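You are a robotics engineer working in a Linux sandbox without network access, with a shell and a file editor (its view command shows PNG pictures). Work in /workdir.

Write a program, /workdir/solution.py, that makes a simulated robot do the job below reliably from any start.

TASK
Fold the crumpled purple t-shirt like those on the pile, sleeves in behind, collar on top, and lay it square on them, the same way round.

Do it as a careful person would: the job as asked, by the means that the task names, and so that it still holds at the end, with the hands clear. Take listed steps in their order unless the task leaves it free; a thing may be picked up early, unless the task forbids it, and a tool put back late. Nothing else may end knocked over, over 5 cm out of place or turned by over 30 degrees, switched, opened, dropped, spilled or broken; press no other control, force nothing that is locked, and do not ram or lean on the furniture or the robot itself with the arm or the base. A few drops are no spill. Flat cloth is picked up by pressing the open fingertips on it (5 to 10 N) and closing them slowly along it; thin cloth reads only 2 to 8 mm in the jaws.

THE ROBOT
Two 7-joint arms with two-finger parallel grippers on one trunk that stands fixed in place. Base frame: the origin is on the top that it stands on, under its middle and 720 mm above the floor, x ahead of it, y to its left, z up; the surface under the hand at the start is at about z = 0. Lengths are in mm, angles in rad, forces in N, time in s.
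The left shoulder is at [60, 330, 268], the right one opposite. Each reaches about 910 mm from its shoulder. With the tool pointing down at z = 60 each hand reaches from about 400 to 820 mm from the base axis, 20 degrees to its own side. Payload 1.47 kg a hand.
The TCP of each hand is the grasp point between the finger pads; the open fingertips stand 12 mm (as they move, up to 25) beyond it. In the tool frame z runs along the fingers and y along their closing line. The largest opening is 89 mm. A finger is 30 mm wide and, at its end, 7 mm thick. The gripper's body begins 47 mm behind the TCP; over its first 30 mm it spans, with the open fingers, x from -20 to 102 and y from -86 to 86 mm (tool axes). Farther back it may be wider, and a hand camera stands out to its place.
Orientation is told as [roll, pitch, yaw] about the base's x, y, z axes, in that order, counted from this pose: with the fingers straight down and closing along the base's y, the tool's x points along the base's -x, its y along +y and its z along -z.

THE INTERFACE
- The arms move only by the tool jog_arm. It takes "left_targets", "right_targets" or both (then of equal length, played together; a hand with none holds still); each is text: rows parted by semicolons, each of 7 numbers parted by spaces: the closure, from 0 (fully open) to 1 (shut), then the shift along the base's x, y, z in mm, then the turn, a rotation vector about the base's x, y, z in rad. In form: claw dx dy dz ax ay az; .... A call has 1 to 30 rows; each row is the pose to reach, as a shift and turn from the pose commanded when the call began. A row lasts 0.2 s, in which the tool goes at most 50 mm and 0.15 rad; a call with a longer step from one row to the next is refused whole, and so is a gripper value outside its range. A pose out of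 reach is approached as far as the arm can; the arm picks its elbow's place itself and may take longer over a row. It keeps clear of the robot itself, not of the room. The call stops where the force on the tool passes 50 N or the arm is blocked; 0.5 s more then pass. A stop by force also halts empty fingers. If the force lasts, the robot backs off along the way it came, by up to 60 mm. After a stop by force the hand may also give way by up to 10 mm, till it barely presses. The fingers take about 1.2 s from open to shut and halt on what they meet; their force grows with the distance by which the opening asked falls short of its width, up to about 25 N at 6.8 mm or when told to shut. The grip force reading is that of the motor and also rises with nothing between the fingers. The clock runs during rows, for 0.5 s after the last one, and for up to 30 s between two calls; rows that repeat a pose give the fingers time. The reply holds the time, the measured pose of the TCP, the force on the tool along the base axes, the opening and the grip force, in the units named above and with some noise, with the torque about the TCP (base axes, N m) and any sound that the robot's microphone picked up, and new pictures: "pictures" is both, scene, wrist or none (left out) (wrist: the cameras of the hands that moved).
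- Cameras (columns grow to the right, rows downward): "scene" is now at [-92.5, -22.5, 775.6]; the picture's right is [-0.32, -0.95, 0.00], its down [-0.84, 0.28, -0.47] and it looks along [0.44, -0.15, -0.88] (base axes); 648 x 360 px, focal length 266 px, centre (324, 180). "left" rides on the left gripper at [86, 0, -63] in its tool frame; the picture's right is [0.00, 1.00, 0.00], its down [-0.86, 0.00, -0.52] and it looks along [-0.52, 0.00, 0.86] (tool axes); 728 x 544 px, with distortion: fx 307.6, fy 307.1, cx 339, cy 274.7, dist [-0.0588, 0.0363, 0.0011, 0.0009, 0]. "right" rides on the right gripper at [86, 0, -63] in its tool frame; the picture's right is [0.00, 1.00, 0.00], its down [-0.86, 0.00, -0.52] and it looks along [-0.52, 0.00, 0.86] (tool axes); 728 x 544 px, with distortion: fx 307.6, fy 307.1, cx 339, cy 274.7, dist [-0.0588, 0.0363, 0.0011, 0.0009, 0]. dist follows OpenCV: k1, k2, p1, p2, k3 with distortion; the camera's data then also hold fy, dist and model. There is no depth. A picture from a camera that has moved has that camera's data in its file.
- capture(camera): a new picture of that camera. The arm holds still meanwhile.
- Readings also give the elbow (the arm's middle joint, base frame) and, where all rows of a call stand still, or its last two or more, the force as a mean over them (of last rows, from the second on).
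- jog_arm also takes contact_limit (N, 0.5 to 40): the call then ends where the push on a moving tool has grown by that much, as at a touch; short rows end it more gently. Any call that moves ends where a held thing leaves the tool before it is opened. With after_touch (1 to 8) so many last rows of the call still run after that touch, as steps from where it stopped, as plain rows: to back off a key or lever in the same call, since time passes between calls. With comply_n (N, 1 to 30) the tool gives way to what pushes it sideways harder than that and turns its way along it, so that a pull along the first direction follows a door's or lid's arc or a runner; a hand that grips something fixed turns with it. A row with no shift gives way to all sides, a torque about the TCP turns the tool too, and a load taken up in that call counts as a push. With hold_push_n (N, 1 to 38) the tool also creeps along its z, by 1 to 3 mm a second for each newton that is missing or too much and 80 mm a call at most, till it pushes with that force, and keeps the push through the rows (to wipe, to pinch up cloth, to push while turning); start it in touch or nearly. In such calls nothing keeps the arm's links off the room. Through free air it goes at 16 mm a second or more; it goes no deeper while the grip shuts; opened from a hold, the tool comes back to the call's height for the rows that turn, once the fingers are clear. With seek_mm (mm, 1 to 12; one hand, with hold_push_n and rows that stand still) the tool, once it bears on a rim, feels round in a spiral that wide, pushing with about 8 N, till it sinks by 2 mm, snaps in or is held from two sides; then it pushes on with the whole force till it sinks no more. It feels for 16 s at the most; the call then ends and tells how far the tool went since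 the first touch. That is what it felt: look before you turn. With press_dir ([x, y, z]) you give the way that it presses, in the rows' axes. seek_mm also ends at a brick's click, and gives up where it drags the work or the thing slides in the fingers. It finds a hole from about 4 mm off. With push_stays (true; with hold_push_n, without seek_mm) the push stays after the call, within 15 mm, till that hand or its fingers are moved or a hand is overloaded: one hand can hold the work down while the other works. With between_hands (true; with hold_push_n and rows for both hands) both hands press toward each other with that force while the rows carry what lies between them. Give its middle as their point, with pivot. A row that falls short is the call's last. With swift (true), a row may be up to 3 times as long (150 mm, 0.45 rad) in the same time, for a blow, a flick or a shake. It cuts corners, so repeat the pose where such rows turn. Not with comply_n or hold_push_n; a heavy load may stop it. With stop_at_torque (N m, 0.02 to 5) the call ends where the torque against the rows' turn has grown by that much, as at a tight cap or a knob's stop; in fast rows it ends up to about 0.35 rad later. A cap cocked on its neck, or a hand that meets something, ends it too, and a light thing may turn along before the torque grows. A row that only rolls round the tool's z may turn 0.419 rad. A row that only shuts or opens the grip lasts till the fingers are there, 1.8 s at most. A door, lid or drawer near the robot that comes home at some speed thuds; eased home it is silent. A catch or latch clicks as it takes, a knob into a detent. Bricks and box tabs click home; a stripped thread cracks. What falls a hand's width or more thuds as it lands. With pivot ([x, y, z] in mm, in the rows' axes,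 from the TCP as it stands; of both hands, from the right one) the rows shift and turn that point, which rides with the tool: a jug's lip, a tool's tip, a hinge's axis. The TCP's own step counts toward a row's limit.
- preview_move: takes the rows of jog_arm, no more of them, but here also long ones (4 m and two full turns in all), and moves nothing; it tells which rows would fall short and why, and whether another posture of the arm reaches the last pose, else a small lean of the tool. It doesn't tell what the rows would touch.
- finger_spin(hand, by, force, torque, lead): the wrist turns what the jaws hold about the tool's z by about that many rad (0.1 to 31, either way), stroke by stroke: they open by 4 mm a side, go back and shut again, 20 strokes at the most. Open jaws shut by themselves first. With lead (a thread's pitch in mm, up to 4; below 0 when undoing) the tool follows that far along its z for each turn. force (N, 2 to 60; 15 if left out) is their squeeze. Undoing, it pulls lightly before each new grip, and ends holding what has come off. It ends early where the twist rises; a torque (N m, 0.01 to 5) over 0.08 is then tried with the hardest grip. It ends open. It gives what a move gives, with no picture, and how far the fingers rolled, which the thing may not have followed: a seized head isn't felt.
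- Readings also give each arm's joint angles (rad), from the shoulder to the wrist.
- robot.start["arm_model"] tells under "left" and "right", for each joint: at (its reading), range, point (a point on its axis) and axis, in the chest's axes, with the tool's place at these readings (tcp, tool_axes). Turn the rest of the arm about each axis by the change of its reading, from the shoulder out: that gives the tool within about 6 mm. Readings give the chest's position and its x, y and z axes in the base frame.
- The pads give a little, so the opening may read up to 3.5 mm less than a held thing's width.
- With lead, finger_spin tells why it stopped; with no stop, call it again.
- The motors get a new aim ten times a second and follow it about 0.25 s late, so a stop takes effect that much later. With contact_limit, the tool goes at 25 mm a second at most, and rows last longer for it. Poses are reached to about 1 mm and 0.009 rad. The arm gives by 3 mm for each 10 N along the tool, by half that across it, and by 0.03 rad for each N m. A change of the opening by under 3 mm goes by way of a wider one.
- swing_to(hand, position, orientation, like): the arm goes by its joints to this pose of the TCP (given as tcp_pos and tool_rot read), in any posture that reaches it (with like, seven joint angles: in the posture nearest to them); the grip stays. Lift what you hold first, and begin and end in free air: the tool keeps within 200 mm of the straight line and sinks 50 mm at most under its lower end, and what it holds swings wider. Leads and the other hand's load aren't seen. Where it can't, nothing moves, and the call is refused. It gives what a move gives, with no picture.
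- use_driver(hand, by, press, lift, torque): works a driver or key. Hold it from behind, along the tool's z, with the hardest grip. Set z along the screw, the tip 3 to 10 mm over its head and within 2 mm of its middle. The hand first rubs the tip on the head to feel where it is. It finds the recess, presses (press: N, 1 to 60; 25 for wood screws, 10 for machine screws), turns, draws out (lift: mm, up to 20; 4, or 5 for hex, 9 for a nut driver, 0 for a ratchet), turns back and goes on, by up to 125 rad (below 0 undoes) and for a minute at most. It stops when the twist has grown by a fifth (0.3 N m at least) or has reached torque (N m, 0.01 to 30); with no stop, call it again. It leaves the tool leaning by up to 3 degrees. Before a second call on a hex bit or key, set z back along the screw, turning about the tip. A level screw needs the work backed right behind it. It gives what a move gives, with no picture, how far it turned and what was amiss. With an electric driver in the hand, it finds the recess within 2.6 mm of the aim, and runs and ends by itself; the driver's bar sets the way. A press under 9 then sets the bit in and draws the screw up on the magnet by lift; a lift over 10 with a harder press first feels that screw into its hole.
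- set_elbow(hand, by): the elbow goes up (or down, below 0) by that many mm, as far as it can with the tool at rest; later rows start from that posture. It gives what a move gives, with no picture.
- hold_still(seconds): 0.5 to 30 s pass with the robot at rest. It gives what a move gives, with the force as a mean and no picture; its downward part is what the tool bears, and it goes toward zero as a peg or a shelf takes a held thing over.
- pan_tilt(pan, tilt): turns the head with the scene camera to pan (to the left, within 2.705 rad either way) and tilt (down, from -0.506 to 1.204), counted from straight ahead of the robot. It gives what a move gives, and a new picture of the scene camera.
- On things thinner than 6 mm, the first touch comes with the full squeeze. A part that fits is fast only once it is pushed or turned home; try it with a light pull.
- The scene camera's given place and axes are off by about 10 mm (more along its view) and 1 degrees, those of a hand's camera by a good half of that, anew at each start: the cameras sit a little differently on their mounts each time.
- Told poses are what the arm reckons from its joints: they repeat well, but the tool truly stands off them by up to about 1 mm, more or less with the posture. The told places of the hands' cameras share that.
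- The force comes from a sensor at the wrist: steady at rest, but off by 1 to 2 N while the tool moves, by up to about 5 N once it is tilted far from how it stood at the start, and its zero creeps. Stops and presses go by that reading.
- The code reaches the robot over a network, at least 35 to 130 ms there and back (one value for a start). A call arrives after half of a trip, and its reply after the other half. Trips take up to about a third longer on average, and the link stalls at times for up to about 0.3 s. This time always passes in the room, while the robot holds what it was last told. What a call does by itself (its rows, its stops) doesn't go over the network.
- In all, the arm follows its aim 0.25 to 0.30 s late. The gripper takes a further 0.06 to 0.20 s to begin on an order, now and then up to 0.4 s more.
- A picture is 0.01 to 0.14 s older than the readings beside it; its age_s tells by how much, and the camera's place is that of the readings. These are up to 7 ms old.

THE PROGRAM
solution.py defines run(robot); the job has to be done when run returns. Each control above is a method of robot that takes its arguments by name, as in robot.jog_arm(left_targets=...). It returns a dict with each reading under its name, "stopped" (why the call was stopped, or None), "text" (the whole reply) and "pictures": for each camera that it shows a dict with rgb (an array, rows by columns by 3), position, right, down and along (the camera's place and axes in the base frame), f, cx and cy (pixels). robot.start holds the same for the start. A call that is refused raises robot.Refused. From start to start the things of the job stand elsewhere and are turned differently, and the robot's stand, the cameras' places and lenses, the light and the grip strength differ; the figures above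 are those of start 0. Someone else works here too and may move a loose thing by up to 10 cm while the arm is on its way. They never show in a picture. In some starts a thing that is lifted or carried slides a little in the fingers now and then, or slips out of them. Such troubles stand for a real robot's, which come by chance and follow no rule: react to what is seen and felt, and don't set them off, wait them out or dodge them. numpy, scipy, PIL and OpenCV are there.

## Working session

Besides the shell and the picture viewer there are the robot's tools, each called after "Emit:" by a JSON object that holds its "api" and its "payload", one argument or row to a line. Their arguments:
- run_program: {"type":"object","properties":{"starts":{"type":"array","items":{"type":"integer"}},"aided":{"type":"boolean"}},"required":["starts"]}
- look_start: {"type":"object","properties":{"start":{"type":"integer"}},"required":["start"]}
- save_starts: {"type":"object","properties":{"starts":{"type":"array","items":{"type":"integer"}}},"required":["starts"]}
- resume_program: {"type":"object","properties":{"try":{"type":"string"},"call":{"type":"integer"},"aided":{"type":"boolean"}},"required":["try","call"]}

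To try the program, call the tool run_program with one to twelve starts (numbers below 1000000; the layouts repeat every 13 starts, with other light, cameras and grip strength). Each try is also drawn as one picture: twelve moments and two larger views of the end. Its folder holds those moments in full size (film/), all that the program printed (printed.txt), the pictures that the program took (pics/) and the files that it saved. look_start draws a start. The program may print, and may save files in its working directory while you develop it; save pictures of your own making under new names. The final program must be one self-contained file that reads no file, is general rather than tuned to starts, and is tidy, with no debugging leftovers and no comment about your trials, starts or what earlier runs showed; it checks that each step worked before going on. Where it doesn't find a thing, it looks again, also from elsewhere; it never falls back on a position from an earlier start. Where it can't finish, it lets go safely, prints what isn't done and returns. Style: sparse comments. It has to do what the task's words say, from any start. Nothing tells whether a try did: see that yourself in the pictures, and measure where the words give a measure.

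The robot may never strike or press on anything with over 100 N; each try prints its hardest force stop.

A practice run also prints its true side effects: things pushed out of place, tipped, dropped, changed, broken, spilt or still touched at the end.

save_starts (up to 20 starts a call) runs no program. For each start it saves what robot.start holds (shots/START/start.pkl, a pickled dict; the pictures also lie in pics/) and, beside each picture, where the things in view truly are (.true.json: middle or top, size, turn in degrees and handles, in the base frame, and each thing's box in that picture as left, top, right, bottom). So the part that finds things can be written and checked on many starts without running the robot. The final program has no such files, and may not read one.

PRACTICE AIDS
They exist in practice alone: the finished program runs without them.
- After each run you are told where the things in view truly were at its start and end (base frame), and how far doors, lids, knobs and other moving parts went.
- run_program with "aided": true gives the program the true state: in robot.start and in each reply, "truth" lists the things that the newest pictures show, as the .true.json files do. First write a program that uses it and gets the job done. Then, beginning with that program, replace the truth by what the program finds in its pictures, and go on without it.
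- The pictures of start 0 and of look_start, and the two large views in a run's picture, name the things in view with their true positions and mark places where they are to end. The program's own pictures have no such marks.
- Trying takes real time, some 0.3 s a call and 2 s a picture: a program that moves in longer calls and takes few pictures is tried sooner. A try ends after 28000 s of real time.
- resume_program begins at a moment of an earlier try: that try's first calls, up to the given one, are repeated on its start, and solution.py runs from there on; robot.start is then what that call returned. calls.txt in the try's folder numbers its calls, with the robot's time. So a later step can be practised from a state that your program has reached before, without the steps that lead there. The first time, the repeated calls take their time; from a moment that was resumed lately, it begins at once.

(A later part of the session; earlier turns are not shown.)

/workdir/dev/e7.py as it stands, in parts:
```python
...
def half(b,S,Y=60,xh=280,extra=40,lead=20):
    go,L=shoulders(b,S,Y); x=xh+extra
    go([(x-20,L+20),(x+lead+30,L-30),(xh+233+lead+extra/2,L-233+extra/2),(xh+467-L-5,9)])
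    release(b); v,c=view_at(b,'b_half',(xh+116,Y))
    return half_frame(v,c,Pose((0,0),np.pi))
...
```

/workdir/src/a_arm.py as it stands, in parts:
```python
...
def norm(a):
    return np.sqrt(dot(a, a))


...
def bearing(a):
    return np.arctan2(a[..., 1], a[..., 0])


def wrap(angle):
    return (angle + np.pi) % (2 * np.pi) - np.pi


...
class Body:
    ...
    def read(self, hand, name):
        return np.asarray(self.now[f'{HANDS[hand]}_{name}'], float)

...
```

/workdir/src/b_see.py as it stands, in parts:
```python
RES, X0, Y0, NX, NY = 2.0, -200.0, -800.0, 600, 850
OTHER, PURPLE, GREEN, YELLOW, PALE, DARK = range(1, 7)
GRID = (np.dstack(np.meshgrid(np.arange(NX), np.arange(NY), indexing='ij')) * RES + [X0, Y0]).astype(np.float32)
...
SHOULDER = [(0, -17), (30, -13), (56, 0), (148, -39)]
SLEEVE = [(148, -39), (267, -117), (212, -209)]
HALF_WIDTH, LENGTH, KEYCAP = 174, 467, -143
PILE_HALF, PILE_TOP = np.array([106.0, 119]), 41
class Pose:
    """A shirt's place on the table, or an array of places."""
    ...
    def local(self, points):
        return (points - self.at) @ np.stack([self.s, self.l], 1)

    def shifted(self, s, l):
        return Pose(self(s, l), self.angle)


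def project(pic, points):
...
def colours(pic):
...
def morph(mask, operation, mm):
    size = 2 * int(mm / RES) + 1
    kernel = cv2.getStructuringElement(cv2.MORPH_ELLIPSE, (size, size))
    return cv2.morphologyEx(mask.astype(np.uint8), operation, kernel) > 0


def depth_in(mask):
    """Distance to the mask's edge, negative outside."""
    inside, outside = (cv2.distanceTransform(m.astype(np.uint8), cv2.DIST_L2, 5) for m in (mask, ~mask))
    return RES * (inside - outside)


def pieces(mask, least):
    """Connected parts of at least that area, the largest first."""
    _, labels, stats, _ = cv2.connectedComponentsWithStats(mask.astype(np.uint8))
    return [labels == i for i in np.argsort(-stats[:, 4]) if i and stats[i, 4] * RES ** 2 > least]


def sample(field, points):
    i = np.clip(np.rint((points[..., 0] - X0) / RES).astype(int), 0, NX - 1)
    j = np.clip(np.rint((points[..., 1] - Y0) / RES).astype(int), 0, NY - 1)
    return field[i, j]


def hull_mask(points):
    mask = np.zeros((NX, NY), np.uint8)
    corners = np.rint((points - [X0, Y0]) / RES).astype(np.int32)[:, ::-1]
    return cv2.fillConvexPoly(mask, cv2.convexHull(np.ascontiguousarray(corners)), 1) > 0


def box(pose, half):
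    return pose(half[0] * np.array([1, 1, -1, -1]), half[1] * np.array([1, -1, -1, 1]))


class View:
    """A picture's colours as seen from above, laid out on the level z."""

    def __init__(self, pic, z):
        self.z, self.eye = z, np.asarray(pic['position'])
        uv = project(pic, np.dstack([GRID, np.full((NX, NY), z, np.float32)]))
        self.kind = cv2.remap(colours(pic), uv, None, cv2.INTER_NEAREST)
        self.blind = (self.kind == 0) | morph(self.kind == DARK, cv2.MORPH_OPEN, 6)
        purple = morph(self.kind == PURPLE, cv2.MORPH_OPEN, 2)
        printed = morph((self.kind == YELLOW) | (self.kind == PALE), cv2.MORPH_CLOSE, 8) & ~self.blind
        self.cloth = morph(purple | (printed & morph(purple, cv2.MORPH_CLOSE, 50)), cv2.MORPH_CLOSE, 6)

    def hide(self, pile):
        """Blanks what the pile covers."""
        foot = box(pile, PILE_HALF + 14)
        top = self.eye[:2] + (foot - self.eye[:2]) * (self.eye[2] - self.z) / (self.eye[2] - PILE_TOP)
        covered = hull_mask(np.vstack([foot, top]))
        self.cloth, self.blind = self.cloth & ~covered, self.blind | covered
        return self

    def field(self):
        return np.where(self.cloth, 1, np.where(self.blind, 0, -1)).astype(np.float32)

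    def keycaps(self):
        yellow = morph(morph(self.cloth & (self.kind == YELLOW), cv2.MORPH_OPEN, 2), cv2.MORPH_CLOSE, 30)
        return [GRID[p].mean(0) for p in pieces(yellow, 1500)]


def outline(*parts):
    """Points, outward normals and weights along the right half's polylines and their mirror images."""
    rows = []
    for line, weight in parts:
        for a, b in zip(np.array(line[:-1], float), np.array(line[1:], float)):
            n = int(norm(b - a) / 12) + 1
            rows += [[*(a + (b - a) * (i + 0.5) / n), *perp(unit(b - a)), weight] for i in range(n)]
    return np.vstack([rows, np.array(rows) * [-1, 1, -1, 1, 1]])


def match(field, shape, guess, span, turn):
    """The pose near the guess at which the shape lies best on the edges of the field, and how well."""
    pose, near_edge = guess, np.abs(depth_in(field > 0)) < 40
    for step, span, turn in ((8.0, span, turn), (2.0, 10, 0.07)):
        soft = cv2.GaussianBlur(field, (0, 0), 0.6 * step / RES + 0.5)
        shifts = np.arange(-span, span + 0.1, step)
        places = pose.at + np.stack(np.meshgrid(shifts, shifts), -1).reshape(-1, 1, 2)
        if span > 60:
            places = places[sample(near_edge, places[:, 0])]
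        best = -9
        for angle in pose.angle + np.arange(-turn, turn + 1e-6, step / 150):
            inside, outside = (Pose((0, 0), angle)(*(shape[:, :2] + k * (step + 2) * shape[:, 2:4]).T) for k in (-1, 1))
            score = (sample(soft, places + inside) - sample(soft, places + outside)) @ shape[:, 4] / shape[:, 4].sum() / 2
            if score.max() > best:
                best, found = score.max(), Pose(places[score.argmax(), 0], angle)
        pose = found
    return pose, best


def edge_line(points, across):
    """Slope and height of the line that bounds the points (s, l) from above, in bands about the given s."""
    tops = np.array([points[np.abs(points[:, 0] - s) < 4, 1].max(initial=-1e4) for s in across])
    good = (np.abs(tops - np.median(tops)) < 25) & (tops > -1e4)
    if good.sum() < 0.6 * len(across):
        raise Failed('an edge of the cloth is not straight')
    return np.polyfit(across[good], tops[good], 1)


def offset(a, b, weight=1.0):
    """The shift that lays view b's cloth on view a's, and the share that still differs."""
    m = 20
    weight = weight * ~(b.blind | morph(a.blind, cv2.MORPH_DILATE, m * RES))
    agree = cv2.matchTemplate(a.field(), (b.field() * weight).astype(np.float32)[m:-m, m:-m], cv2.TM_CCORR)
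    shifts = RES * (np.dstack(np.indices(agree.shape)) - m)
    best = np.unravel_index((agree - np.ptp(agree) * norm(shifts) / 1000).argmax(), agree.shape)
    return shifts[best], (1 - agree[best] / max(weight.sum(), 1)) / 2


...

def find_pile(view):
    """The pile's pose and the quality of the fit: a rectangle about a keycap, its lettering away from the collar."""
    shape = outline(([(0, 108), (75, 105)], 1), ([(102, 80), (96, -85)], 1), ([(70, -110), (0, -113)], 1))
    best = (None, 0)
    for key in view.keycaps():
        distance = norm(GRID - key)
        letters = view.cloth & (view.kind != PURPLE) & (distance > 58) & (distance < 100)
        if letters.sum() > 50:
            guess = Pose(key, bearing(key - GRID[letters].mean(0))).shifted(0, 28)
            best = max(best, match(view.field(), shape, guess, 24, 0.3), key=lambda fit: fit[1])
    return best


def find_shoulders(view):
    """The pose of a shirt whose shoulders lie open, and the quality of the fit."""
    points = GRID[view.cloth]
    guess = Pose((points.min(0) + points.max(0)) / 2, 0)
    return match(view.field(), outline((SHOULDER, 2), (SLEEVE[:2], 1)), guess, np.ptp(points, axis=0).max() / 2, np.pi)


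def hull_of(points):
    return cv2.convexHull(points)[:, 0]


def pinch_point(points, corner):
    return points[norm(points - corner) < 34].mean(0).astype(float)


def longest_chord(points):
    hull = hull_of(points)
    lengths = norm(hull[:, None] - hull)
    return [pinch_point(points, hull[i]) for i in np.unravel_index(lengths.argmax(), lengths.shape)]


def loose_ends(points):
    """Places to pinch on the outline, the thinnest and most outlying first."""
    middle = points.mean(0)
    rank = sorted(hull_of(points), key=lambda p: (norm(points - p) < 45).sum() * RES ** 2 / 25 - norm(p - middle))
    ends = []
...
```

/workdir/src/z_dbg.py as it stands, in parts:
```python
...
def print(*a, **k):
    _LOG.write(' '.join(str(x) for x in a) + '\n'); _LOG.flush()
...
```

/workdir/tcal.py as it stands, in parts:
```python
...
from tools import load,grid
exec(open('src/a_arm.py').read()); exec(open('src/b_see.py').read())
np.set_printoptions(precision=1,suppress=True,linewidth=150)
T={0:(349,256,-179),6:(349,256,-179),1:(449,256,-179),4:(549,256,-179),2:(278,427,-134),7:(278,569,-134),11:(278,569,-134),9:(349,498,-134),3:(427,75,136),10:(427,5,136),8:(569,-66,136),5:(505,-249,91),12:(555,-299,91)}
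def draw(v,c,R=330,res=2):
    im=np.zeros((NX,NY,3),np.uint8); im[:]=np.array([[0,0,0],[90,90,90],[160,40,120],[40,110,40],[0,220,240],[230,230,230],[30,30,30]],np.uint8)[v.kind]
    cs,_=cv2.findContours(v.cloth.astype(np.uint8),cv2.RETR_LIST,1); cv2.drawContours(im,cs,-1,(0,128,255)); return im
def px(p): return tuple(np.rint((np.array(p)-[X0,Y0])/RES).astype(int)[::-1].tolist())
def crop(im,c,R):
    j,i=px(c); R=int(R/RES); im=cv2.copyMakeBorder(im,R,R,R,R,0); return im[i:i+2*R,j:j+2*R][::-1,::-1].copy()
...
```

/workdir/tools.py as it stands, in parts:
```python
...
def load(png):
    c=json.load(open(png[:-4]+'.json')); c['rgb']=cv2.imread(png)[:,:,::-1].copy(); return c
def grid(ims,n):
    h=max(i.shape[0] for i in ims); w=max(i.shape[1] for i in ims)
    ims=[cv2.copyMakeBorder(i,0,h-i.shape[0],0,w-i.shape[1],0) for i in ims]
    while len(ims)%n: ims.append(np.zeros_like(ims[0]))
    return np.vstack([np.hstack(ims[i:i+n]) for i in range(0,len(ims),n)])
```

View /workdir/v/a.png

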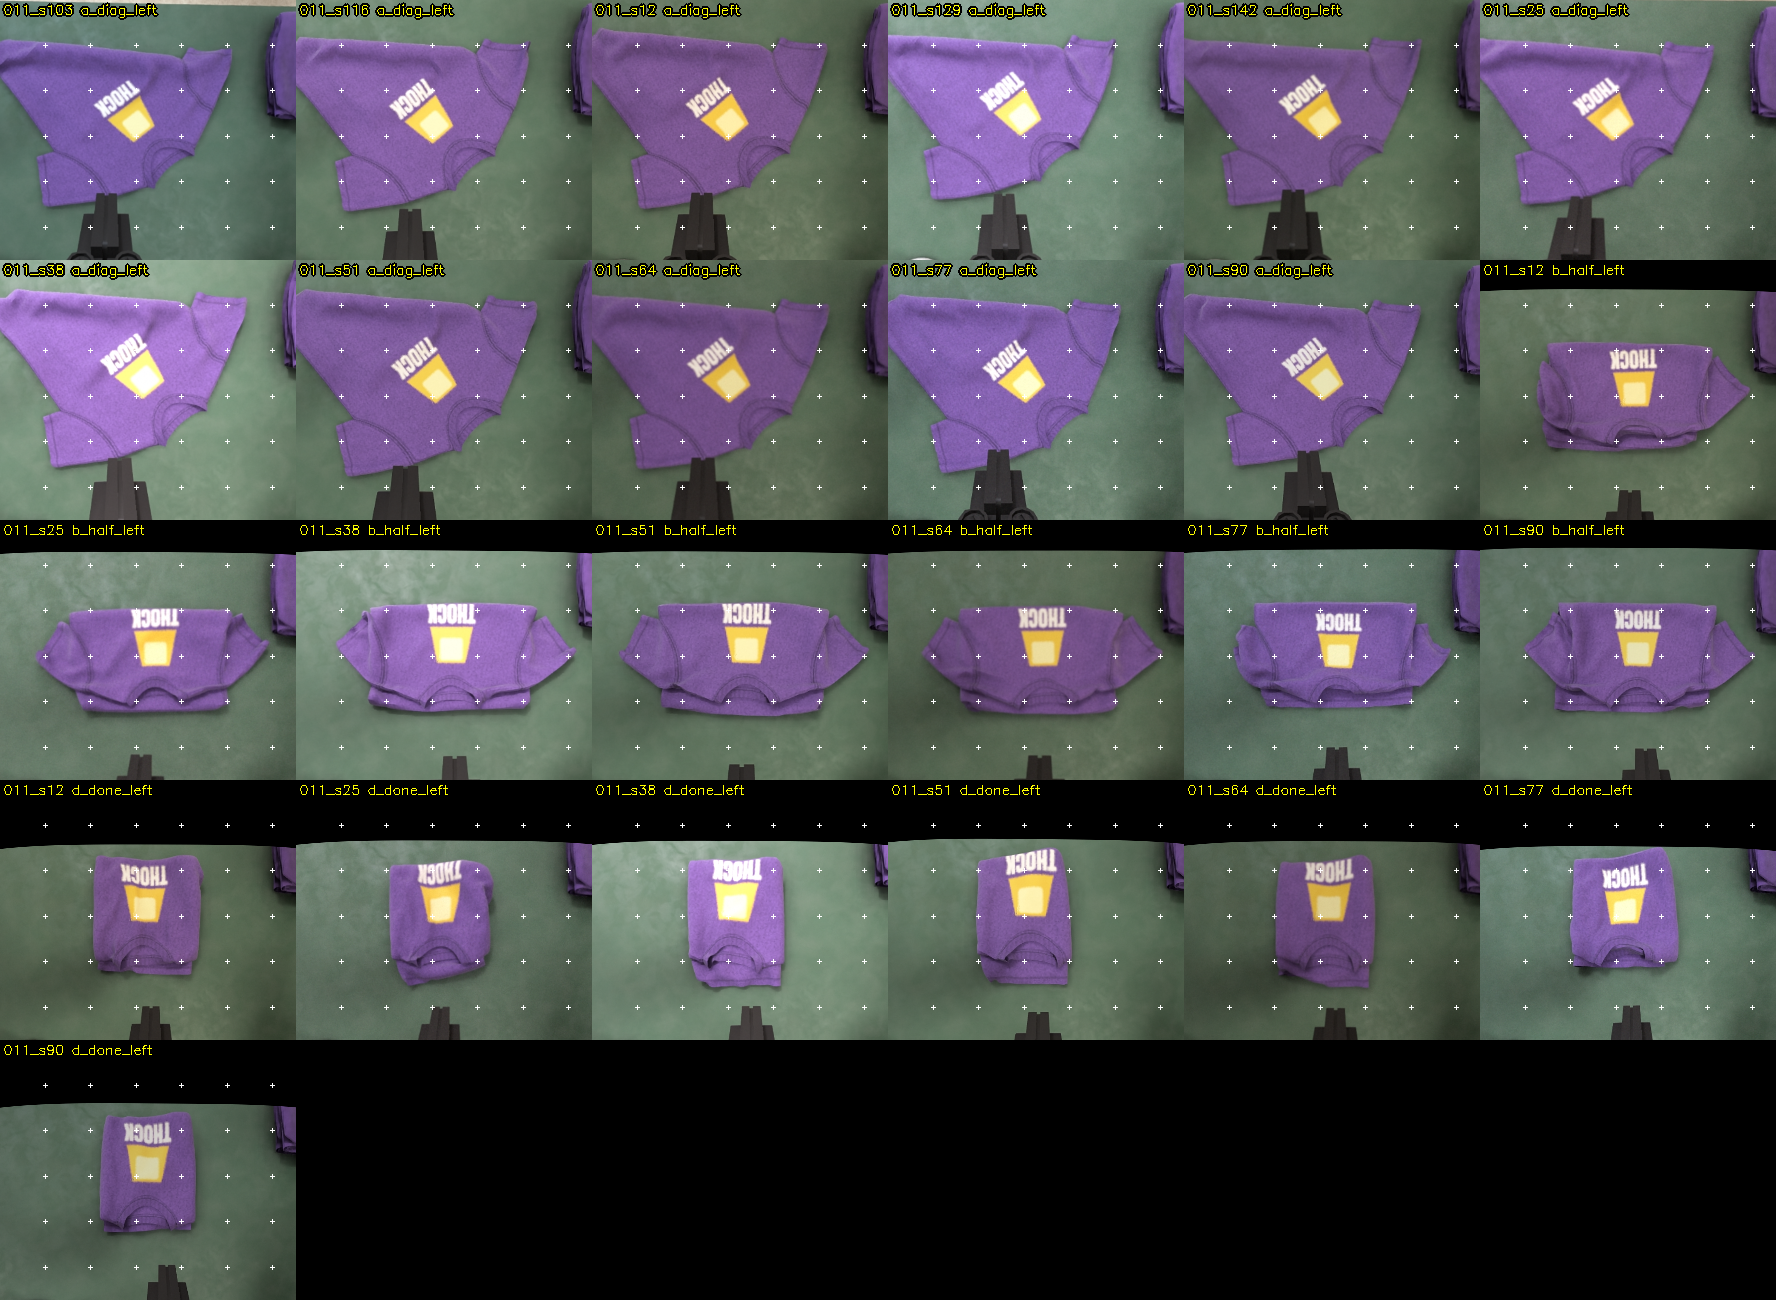

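View /workdir/v/b.png

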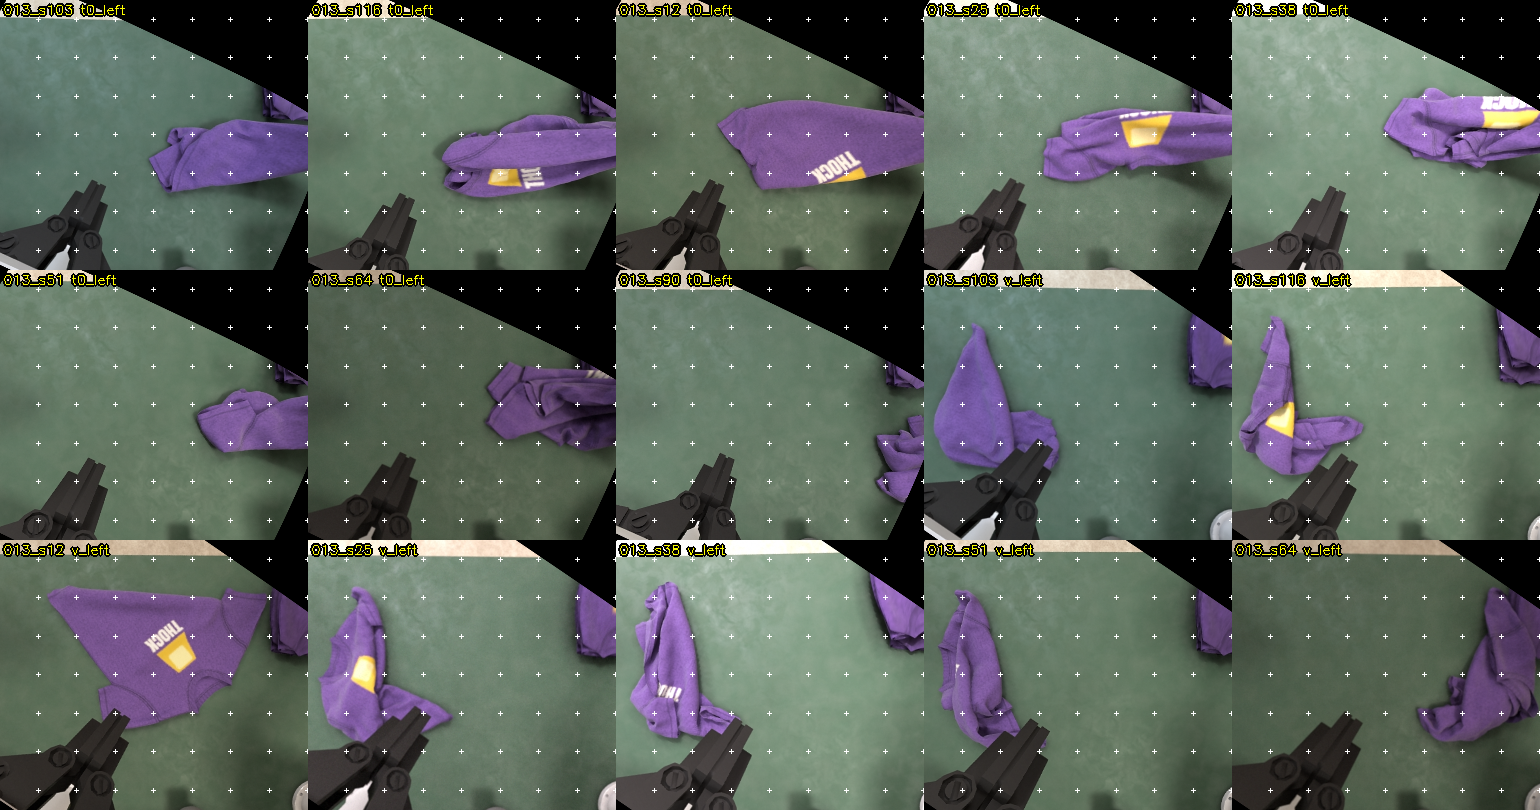

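```bash
cd /workdir && python - <<'EOF'
import re
s=open('src/b_see.py').read()
a=s.index("class View:"); b=s.index("def outline(")
s=s[:a]+'''class View:
    """A picture's colours as seen from above, laid out on the level z."""

    def __init__(self, pic, z):
        self.z, self.eye = z, np.asarray(pic['position'])
        uv = project(pic, np.dstack([GRID, np.full((NX, NY), z, np.float32)]))
        self.kind = cv2.remap(colours(pic), uv, None, cv2.INTER_NEAREST)
        self.blind = (self.kind == 0) | morph(self.kind == DARK, cv2.MORPH_OPEN, 8)
        self.cloth = morph(self.kind == PURPLE, cv2.MORPH_OPEN, 2)
        printed = morph((self.kind == YELLOW) | (self.kind == PALE), cv2.MORPH_CLOSE, 8)
        for part in pieces(self.cloth, 3000):
            self.cloth |= printed & hull_mask(GRID[part])
        self.cloth = morph(self.cloth, cv2.MORPH_CLOSE, 6)

    def hide(self, pile):
        """Blanks what the pile covers."""
        foot = box(pile, PILE_HALF + 14)
        top = self.eye[:2] + (foot - self.eye[:2]) * (self.eye[2] - self.z) / (self.eye[2] - PILE_TOP)
        covered = hull_mask(np.vstack([foot, top]))
        self.cloth, self.blind = self.cloth & ~covered, self.blind | covered
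        return self

    def field(self):
        return np.where(self.cloth, 1, np.where(self.blind, 0, -1)).astype(np.float32)

    def prints(self):
        """The poses of the whole keycaps on the cloth; their lettering lies away from the collar."""
        yellow = morph(morph(self.cloth & (self.kind == YELLOW), cv2.MORPH_OPEN, 2), cv2.MORPH_CLOSE, 30)
        white = GRID[self.cloth & (self.kind != PURPLE)]
        poses = []
        for key in (GRID[p].mean(0) for p in pieces(yellow, 3500)):
            letters = white[np.abs(norm(white - key) - 79) < 21]
            if len(letters) > 50:
                poses.append(Pose(key, bearing(key - letters.mean(0))))
        return poses


'''+s[b:]
a=s.index("def find_pile("); b=s.index("def hull_of(")
s=s[:a]+'''def find_pile(view):
    """The pile's pose and the quality of the fit: a rectangle about a keycap."""
    shape = outline(([(0, 109), (75, 106)], 1), ([(103, 80), (97, -85)], 1), ([(70, -111), (0, -114)], 1))
    fits = [match(view.field(), shape, key.shifted(0, 28), 24, 0.3, 5) for key in view.prints()]
    return max(fits, key=lambda fit: fit[1], default=(None, 0))


def find_shoulders(view):
    """The pose of a shirt whose shoulders and sleeves lie open, or None."""
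    points, shape = GRID[view.cloth], outline((SHOULDER, 2), (SLEEVE[:2], 1))
    guess = Pose((points.min(0) + points.max(0)) / 2, 0)
    pose = match(view.field(), shape, guess, np.ptp(points, axis=0).max() / 2, np.pi, 3)[0]
    depth = depth_in(view.cloth)
    edge = pose(*shape[:, :2].T)
    astray = (np.abs(sample(depth, edge)) > 12) & ~sample(view.blind, edge)
    chest = sample(depth, pose(*patch((-170, -75), (150, 150))))
    print('shoulders', astray.mean(), chest.min(), len(points)*4)
    return pose if astray.mean() < 0.12 and chest.min() > -5 else None


def find_half(view):
    """The pose of a shirt that lies neatly folded in half, face up, and the l of its fold and of its top, or None."""
    points = GRID[view.cloth]
    for key in view.prints():
        for _ in range(2):
            slope, depth, rough = edge_line(Pose(key.at, key.angle + np.pi).local(points), 140)
            key = Pose(key.at, key.angle + np.arctan(slope))
        pose, fold = key.shifted(0, -KEYCAP), KEYCAP - depth
        s, l = pose.local(points).T
        top, band = l[np.abs(s) < 110].max(), s[np.abs(l - fold - 25) < 8]
        print('half', fold, top, rough, band.min(initial=0), band.max(initial=0), s.min(), s.max())
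        if (rough < 9 and abs(top - fold - 2 * PILE_HALF[1]) < 24 and -20 < top < 20
                and min(band.max(initial=0), -band.min(initial=0)) > HALF_WIDTH - 25):
            return pose, fold, top
    return None


'''+s[b:]
s=s.replace('''def match(field, shape, guess, span, turn):''','''def match(field, shape, guess, span, turn, slack):''')
s=s.replace('''    for step, span, turn in ((8.0, span, turn), (2.0, 10, 0.07)):
        soft = cv2.GaussianBlur(field, (0, 0), 0.6 * step / RES + 0.5)''','''    for step, slack, span, turn in ((8.0, 10, span, turn), (2.0, slack, 10, 0.07)):
        soft = cv2.GaussianBlur(field, (0, 0), 0.6 * slack / RES + 0.5)''')
s=s.replace("k * (step + 2) * shape[:, 2:4]","k * (slack + 2) * shape[:, 2:4]")
a=s.index("def edge_line("); b=s.index("def offset(")
s=s[:a]+'''def edge_line(points, half):
    """Slope, height and roughness of the line that bounds the points (s, l) from above, over s within half."""
    across = np.linspace(-half, half, 15)
    tops = np.array([points[np.abs(points[:, 0] - s) < 4, 1].max(initial=-999) for s in across])
    slope = np.median((tops[7:] - tops[:8]) / half)
    height = np.median(tops - slope * across)
    return slope, height, np.sort(np.abs(tops - slope * across - height))[-3]


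'''+s[b:]
s=s.replace('''class View:''','''def patch(levels, widths):
    """Points (s, l) that cover a figure with these half widths at these rising values of l."""
    l = np.linspace(levels[0], levels[-1], 7)
    return np.outer(np.interp(l, levels, widths), np.linspace(-1, 1, 7)).reshape(-1, 1), np.repeat(l, 7)[:, None]


class View:''')
open('src/b_see.py','w').write(s)
EOF
cat > tcal2.py <<'EOF'
from tcal import *
ims=[]
for k in (0,1,2,3,4,5,7,8,9,10,11,12):
    fs=[f for f in sorted(glob.glob(f'runs/014_start{k}/pics/*.png')) if 'scene' not in f][2:]
    t=Pose(T[k][:2],np.radians(T[k][2]+90)); out=[]
    for f in fs[4:6]:
        v=View(load(f),35); P,sc=find_pile(v); out+=[t.local(P.at),round(np.degrees(wrap(P.angle-t.angle)),1),round(sc,2),P.local(v.prints()[0].at), t.local(v.eye[:2]).round()]
        im=draw(v,0); cv2.polylines(im,[np.array([px(p) for p in box(P,PILE_HALF)])],True,(255,255,0)); ims.append(crop(im,P.at,190))
    print(k,*out,[round(find_pile(View(load(f),35))[1],2) for f in fs[:4]])
cv2.imwrite('v/a.png',grid(ims,8))
ims=[]
for f in sorted(glob.glob('runs/013_*/v_left.png'))+sorted(glob.glob('runs/011_*/a_diag_left.png'))[:4]+sorted(glob.glob('runs/011_*/b_half_left.png'))+sorted(glob.glob('runs/013_*/t0*.png'))[:5]:
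    v=View(load(f),4).hide(Pose((555,-299),np.pi)); v.cloth=pieces(v.cloth,3000)[0]; print(f); print(find_shoulders(v) is not None, find_half(v) is not None)
EOF
python tcal2.py
```

```text
0 [-0.9 -1.5] -0.3 0.87 [ -6.6 -31.9] [-1. -1.] [3.1 4.4] -0.8 0.88 [ -6.6 -31.9] [ 0. -1.] [np.float64(0.82), 0, np.float64(0.82), 0]
1 [5.2 2. ] -1.6 0.86 [ -6.2 -32. ] [-1. -0.] [-0.4  5.2] -1.1 0.87 [ -6.6 -32. ] [-1. -0.] [np.float64(0.49), 0, np.float64(0.76), 0]
2 [-0.6 -1.4] -1.9 0.57 [ -6.7 -30.9] [-0.  1.] [ 1.2 -1.6] -0.8 0.57 [ -7.5 -27.9] [-0.  1.] [np.float64(0.51), 0, np.float64(0.62), 0]
3 [-0.5 -1.2] -0.9 0.87 [ -7.1 -30.8] [ 0. -0.] [ 0.5 -1.8] -0.5 0.88 [ -7.1 -30.7] [ 0. -1.] [0, 0, np.float64(0.75), 0]
4 [1.9 3. ] -1.6 0.86 [ -6.6 -32.1] [-1. -1.] [0. 3.] -1.7 0.86 [ -6.6 -32.1] [-0. -0.] [0, 0, np.float64(0.78), 0]
5 [ 3.6 -4. ] -0.7 0.56 [ -7.  -37.9] [-1.  1.] [ 8.8 -1.2] -1.4 0.56 [ -6.6 -30. ] [-0.  0.] [0, 0, np.float64(0.3), np.float64(0.6)]
7 [-10.6   0.4] -0.7 0.5 [ -3.3 -40.7] [0. 0.] [6.4 0.6] -1.3 0.49 [ -4.2 -42.1] [-1.  0.] [np.float64(0.56), 0, np.float64(0.52), 0]
8 [0.7 2.3] -2.0 0.81 [ -5.2 -32.3] [-1.  0.] [-0.7  2.2] -0.6 0.79 [ -6.1 -32.2] [-0. -1.] [0, 0, np.float64(0.63), 0]
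9 [-1.2  4.1] -1.6 0.87 [ -5.6 -32.3] [-1.  0.] [0.2 1.1] -0.7 0.86 [ -8.5 -32.2] [-1.  1.] [np.float64(0.86), 0, np.float64(0.83), 0]
10 [0.7 5.1] -0.6 0.87 [ -6.1 -32.2] [-1.  0.] [-3.4  4.7] -1.6 0.88 [ -5.6 -32.3] [-0.  1.] [0, 0, np.float64(0.73), np.float64(0.64)]
11 [1.1 5.1] -1.7 0.87 [ -5.6 -32.3] [-0.  1.] [-1.1  2.4] -0.6 0.87 [ -7.5 -30.8] [ 0. -0.] [np.float64(0.81), 0, np.float64(0.77), 0]
12 [7.3 1.1] -1.5 0.84 [ -5.8 -32. ] [ 1. -1.] [3.6 6.6] -1.3 0.84 [ -6.9 -32. ] [ 1. -1.] [0, 0, 0, np.float64(0.74)]
runs/013_start103/v_left.png
shoulders 0.3333333333333333 -78.30079 60576
False False
runs/013_start116/v_left.png
shoulders 0.48148148148148145 -108.663574 53720
False False
runs/013_start12/v_left.png
shoulders 0.0 27.181396 133020
half -295.40268421517817 59.57385716710852 0.9378275781898537 -207.55174915306063 350.4670453616342 -208.13383391884682 350.4670453616342
True False
runs/013_start25/v_left.png
shoulders 0.24074074074074073 -58.33179 59184
False False
runs/013_start38/v_left.png
shoulders 0.5 -64.31319 58936
False False
runs/013_start51/v_left.png
shoulders 0.3333333333333333 -45.544193 50492
False False
runs/013_start64/v_left.png
shoulders 0.35185185185185186 -48.0 46928
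False False
runs/011_start103/a_diag_left.png
shoulders 0.0 16.7876 129160
half -294.0483771606843 55.10449069798388 9.808030822466975 -198.7593251104586 329.55897488393924 -200.5617880208455 339.31404163418233
True False
runs/011_start116/a_diag_left.png
shoulders 0.0 28.775196 143428
half -310.9502977449541 57.15020891460647 10.104456477267831 -204.5418766061935 350.7559825524068 -205.21250858082107 354.4569537200836
True False
runs/011_start12/a_diag_left.png
shoulders 0.0 14.0 142080
half -311.6394105114127 61.28665978707233 13.93941065064189 -201.4886796252451 354.5378606717473 -205.46815667417965 354.5378606717473
True False
runs/011_start129/a_diag_left.png
shoulders 0.0 28.393799 132840
half -301.05321470603616 49.759903158406246 15.61727476391394 -196.54321512961673 340.6612491872297 -198.56155125892815 346.2238397665211
True False
runs/011_start12/b_half_left.png
shoulders 0.18518518518518517 30.799995 92204
half -240.800359703697 -2.3265591579334095 1.0286995469397624 -189.32845901957364 195.25745713562077 -253.18811701715518 214.50673938808984
False True
runs/011_start25/b_half_left.png
shoulders 0.2962962962962963 18.393799 92776
half -226.6062814704095 1.3937895129816273 1.999951169896164 -200.52598904178757 215.47401095819308 -244.52600552179126 263.4739908159616
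False True
runs/011_start38/b_half_left.png
shoulders 0.2777777777777778 27.181396 98784
half -230.19030182857205 6.75695135107315 1.142740535215026 -209.8954771705501 198.14860208833915 -274.8602770223318 253.0001481317398
False True
runs/011_start51/b_half_left.png
shoulders 0.24074074074074073 30.368996 105392
half -231.99475705476544 16.94911568927957 1.8303430208626992 -203.4346601558375 234.58269379389648 -266.95071696325505 281.1348011093356
False True
runs/011_start64/b_half_left.png
shoulders 0.2962962962962963 26.793797 97996
half -230.6475203535287 4.606379694917503 3.1428571404148755 -205.54466437809617 220.48732473439742 -262.02893761976105 265.986164207145
False True
runs/011_start77/b_half_left.png
shoulders 0.24074074074074073 9.993799 91888
half -246.85514374839656 -16.853638203828385 1.9995536218823986 -172.70241393087755 187.29763961937832 -246.7027441788262 231.29726474205384
False True
runs/011_start90/b_half_left.png
shoulders 0.3148148148148148 24.0 95436
half -239.21328932654828 0.7590743129952543 3.124254940802885 -189.4335739092443 192.86706365431198 -257.62691968833997 250.736520412365
False True
runs/013_start103/t0_left.png
shoulders 0.3333333333333333 -18.0 61740
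False False
runs/013_start116/t0_left.png
shoulders 0.3888888888888889 -12.793799 75988
False False
runs/013_start12/t0_left.png
shoulders 0.37037037037037035 -72.71319 92916
False False
runs/013_start25/t0_left.png
shoulders 0.2962962962962963 -25.181396 68180
half -196.87129904346978 -23.647470039577026 13.988564596535298 -101.32446995380221 190.84567163177798 -285.7895077658696 263.6947974521287
False False
runs/013_start38/t0_left.png
shoulders 0.2777777777777778 -48.0 56752
False False
```

View /workdir/v/a.png

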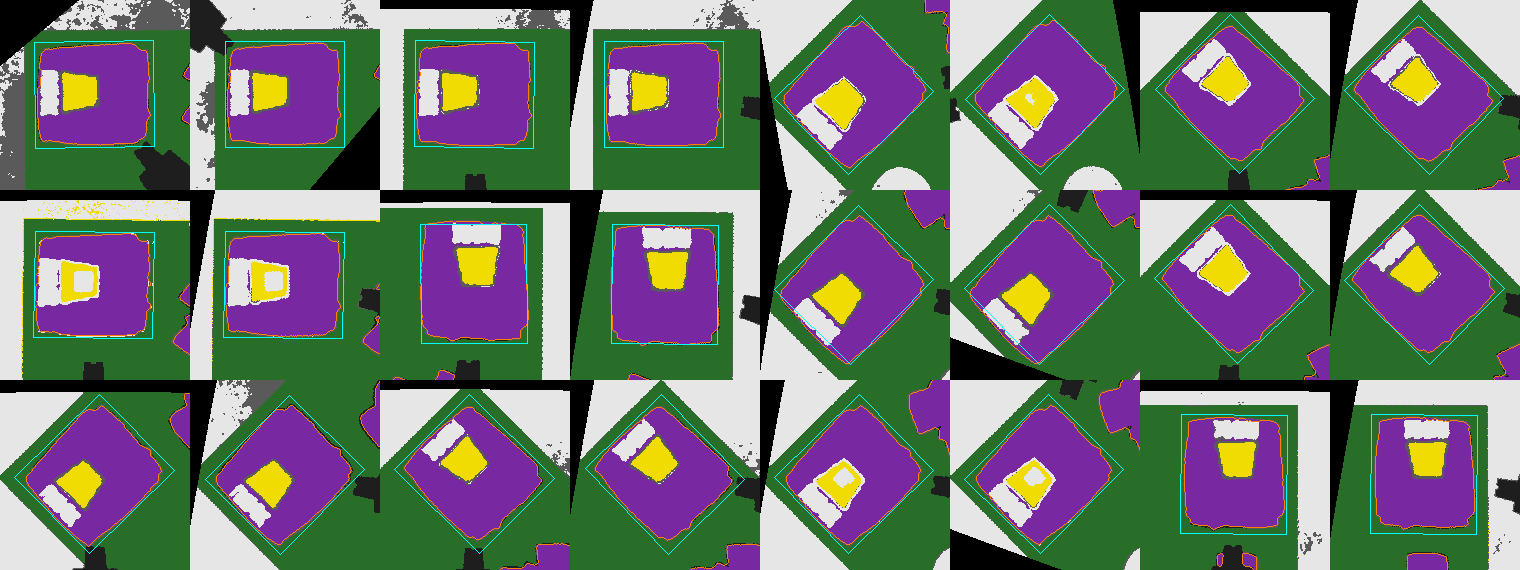

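```bash
cd /workdir && python - <<'EOF'
import json,glob
for k in range(20):
    j=[t for f in ('scene','left','right') for t in json.load(open(f'shots/{k}/pics/000_{f}.true.json'))['things']]
    seen={}
    for t in j: seen[t['name']]=t
    c=json.load(open(f'shots/{k}/pics/000_left.json')); r=json.load(open(f'shots/{k}/pics/000_right.json'))
    print(k,[(n[:8],t.get('size'),t.get('centre')) for n,t in seen.items() if 'fold' in n],round(c['f']),round(r['f']))
print(seen['purple t-shirt'])
EOF
grep -h LOOK runs/014_start[2578]/log.txt | cut -c1-110
```

```text
0 [('folded p', [215.0, 244.0, 21.0], [352.0, 258.0, 10.0])] 308 308
1 [('folded p', [215.0, 244.0, 21.0], [452.0, 259.0, 10.0])] 308 308
2 [('folded p', [215.0, 244.0, 21.0], [279.0, 432.0, 10.0])] 308 308
3 [('folded p', [215.0, 244.0, 21.0], [432.0, 75.0, 10.0])] 308 308
4 [('folded p', [215.0, 244.0, 21.0], [552.0, 259.0, 10.0])] 308 308
5 [('folded p', [215.0, 244.0, 21.0], [508.0, -253.0, 10.0])] 308 308
6 [('folded p', [215.0, 244.0, 21.0], [352.0, 258.0, 10.0])] 308 308
7 [('folded p', [215.0, 244.0, 21.0], [278.0, 569.0, 31.0])] 308 308
8 [('folded p', [215.0, 244.0, 21.0], [573.0, -67.0, 10.0])] 308 308
9 [('folded p', [215.0, 244.0, 21.0], [349.0, 503.0, 10.0])] 308 308
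10 [('folded p', [215.0, 244.0, 21.0], [432.0, 4.0, 10.0])] 308 308
11 [('folded p', [215.0, 244.0, 21.0], [279.0, 573.0, 10.0])] 308 308
12 [('folded p', [215.0, 244.0, 21.0], [558.0, -303.0, 10.0])] 308 308
13 [('folded p', [215.0, 244.0, 21.0], [352.0, 258.0, 10.0])] 308 308
14 [('folded p', [215.0, 244.0, 21.0], [452.0, 259.0, 10.0])] 308 308
15 [('folded p', [215.0, 244.0, 21.0], [279.0, 432.0, 10.0])] 308 308
16 [('folded p', [215.0, 244.0, 21.0], [432.0, 75.0, 10.0])] 308 308
17 [('folded p', [215.0, 244.0, 21.0], [552.0, 259.0, 10.0])] 308 308
18 [('folded p', [215.0, 244.0, 21.0], [508.0, -253.0, 10.0])] 308 308
19 [('folded p', [215.0, 244.0, 21.0], [353.0, 258.0, 10.0])] 308 308
{'name': 'purple t-shirt', 'centre': [323.0, -51.0, 24.0], 'corners': [[214.0, -77.0, 13.0], [384.0, -156.0, 2.0], [441.0, 28.0, 13.0], [267.0, 59.0, 4.0]], 'top_z': 70.0, 'own_corners': [[315.0, 18.0, 1.0], [317.0, -8.0, 2.0], [276.0, -82.0, 1.0], [435.0, 20.0, 1.0]], 'lies_open': 0.21, 'neck': [371.0, -99.0, 2.0], 'box': [337, 33, 530, 236]}
LOOK (400, 330) 0 [343.16 309.31 432.85   0.35   0.24   0.09] dict_keys(['stopped', 'text', 'taken', 'truth', 
LOOK (400, -330) 1 [ 343.16 -350.69  432.85    0.35    0.24    0.09] dict_keys(['stopped', 'text', 'taken', 't
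LOOK (278, 427) 0 [288.5  367.43 262.85   1.75  -0.05   0.26] dict_keys(['stopped', 'text', 'taken', 'truth', 
LOOK (278, 427) 0 [267.5  486.57 262.85   4.89   0.05  -0.26] dict_keys(['stopped', 'text', 'taken', 'truth', 
LOOK [458.0, 153.0] 0 [397.51 153.   292.85   0.     0.26   0.  ] dict_keys(['stopped', 'text', 'taken', 'trut
LOOK (400, 330) 0 [343.16 309.31 432.85   0.35   0.24   0.09] dict_keys(['stopped', 'text', 'taken', 'truth', 
LOOK (400, -330) 1 [ 343.16 -350.69  432.85    0.35    0.24    0.09] dict_keys(['stopped', 'text', 'taken', 't
LOOK (505, -249) 1 [ 444.51 -249.    262.85    0.      0.26    0.  ] dict_keys(['stopped', 'text', 'taken', 't
LOOK (505, -249) 1 [ 494.5  -308.57  262.85    1.4     0.05    0.26] dict_keys(['stopped', 'text', 'taken', 't
LOOK [198.0, -144.0] 1 [ 236.88 -190.34  292.85    2.27   -0.17    0.2 ] dict_keys(['stopped', 'text', 'taken'
LOOK (400, 330) 0 [343.16 309.31 432.85   0.35   0.24   0.09] dict_keys(['stopped', 'text', 'taken', 'truth', 
LOOK (400, -330) 1 [ 343.16 -350.69  432.85    0.35    0.24    0.09] dict_keys(['stopped', 'text', 'taken', 't
LOOK (278, 569) 0 [267.5  509.43 262.85   1.4    0.05   0.26] dict_keys(['stopped', 'text', 'taken', 'truth', 
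LOOK (278, 569) 0 [334.84 548.31 262.85   2.79  -0.24   0.09] dict_keys(['stopped', 'text', 'taken', 'truth', 
LOOK [484.0, 322.0] 0 [423.51 322.   292.85   0.     0.26   0.  ] dict_keys(['stopped', 'text', 'taken', 'trut
LOOK (400, 330) 0 [343.16 309.31 432.85   0.35   0.24   0.09] dict_keys(['stopped', 'text', 'taken', 'truth', 
LOOK (400, -330) 1 [ 343.16 -350.69  432.85    0.35    0.24    0.09] dict_keys(['stopped', 'text', 'taken', 't
LOOK (569, -66) 1 [508.51 -66.   262.85   0.     0.26   0.  ] dict_keys(['stopped', 'text', 'taken', 'truth', 
LOOK (569, -66) 1 [ 558.5  -125.57  262.85    1.4     0.05    0.26] dict_keys(['stopped', 'text', 'taken', 'tr
LOOK [308.0, -290.0] 1 [ 297.5  -349.57  292.85    1.4     0.05    0.26] dict_keys(['stopped', 'text', 'taken'
```

```bash
cd /workdir && python - <<'EOF'
import json,glob
for k in range(20):
    j=[t for f in ('scene','left','right') for t in json.load(open(f'shots/{k}/pics/000_{f}.true.json'))['things']]
    print(k,sorted({(t['name'],*t['centre'],t.get('yaw')) for t in j if 'fold' in t['name']},key=lambda t:t[3]))
EOF
for k in 2 5 7 8; do grep -h 'truth pile' runs/014_start$k/log.txt | sort | uniq -c; done; grep -il 'folded' runs/014_start2/*
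```

```text
0 [('folded purple t-shirt', 352.0, 258.0, 10.0, 179.0), ('folded purple t-shirt', 349.0, 256.0, 31.0, -179.0)]
1 [('folded purple t-shirt', 452.0, 259.0, 10.0, 179.0), ('folded purple t-shirt', 449.0, 256.0, 31.0, -179.0)]
2 [('folded purple t-shirt', 279.0, 432.0, 10.0, -136.0), ('folded purple t-shirt', 278.0, 427.0, 31.0, -134.0)]
3 [('folded purple t-shirt', 432.0, 75.0, 10.0, 134.0), ('folded purple t-shirt', 427.0, 75.0, 31.0, 136.0)]
4 [('folded purple t-shirt', 552.0, 259.0, 10.0, 179.0), ('folded purple t-shirt', 549.0, 256.0, 31.0, -179.0)]
5 [('folded purple t-shirt', 508.0, -253.0, 10.0, 89.0), ('folded purple t-shirt', 505.0, -249.0, 31.0, 91.0)]
6 [('folded purple t-shirt', 352.0, 258.0, 10.0, 179.0), ('folded purple t-shirt', 349.0, 256.0, 31.0, -179.0)]
7 [('folded purple t-shirt', 278.0, 569.0, 31.0, -134.0)]
8 [('folded purple t-shirt', 573.0, -67.0, 10.0, 134.0), ('folded purple t-shirt', 569.0, -66.0, 31.0, 136.0)]
9 [('folded purple t-shirt', 349.0, 503.0, 10.0, -136.0), ('folded purple t-shirt', 349.0, 498.0, 31.0, -134.0)]
10 [('folded purple t-shirt', 432.0, 4.0, 10.0, 134.0), ('folded purple t-shirt', 427.0, 5.0, 31.0, 136.0)]
11 [('folded purple t-shirt', 279.0, 573.0, 10.0, -136.0), ('folded purple t-shirt', 278.0, 569.0, 31.0, -134.0)]
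12 [('folded purple t-shirt', 558.0, -303.0, 10.0, 89.0), ('folded purple t-shirt', 555.0, -299.0, 31.0, 91.0)]
13 [('folded purple t-shirt', 352.0, 258.0, 10.0, 179.0), ('folded purple t-shirt', 349.0, 256.0, 31.0, -179.0)]
14 [('folded purple t-shirt', 452.0, 259.0, 10.0, 179.0), ('folded purple t-shirt', 449.0, 256.0, 31.0, -179.0)]
15 [('folded purple t-shirt', 279.0, 432.0, 10.0, -136.0), ('folded purple t-shirt', 278.0, 427.0, 31.0, -134.0)]
16 [('folded purple t-shirt', 432.0, 75.0, 10.0, 134.0), ('folded purple t-shirt', 427.0, 75.0, 31.0, 136.0)]
17 [('folded purple t-shirt', 552.0, 259.0, 10.0, 179.0), ('folded purple t-shirt', 549.0, 256.0, 31.0, -179.0)]
18 [('folded purple t-shirt', 508.0, -253.0, 10.0, 89.0), ('folded purple t-shirt', 505.0, -249.0, 31.0, 91.0)]
19 [('folded purple t-shirt', 353.0, 258.0, 10.0, 179.0), ('folded purple t-shirt', 349.0, 255.0, 31.0, -179.0)]
      9    truth pile [278.0, 427.0, 31.0] -134.0
      8    truth pile [279.0, 432.0, 10.0] -136.0
      8    truth pile [505.0, -249.0, 31.0] 91.0
      8    truth pile [508.0, -253.0, 10.0] 89.0
      8    truth pile [278.0, 569.0, 31.0] -134.0
      8    truth pile [279.0, 573.0, 10.0] -136.0
      2    truth pile [569.0, -66.0, 31.0] 136.0
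      2    truth pile [573.0, -67.0, 10.0] 134.0
runs/014_start2/solution.pygrep: runs/014_start2/film: Is a directory
grep: runs/014_start2/pics: Is a directory
```

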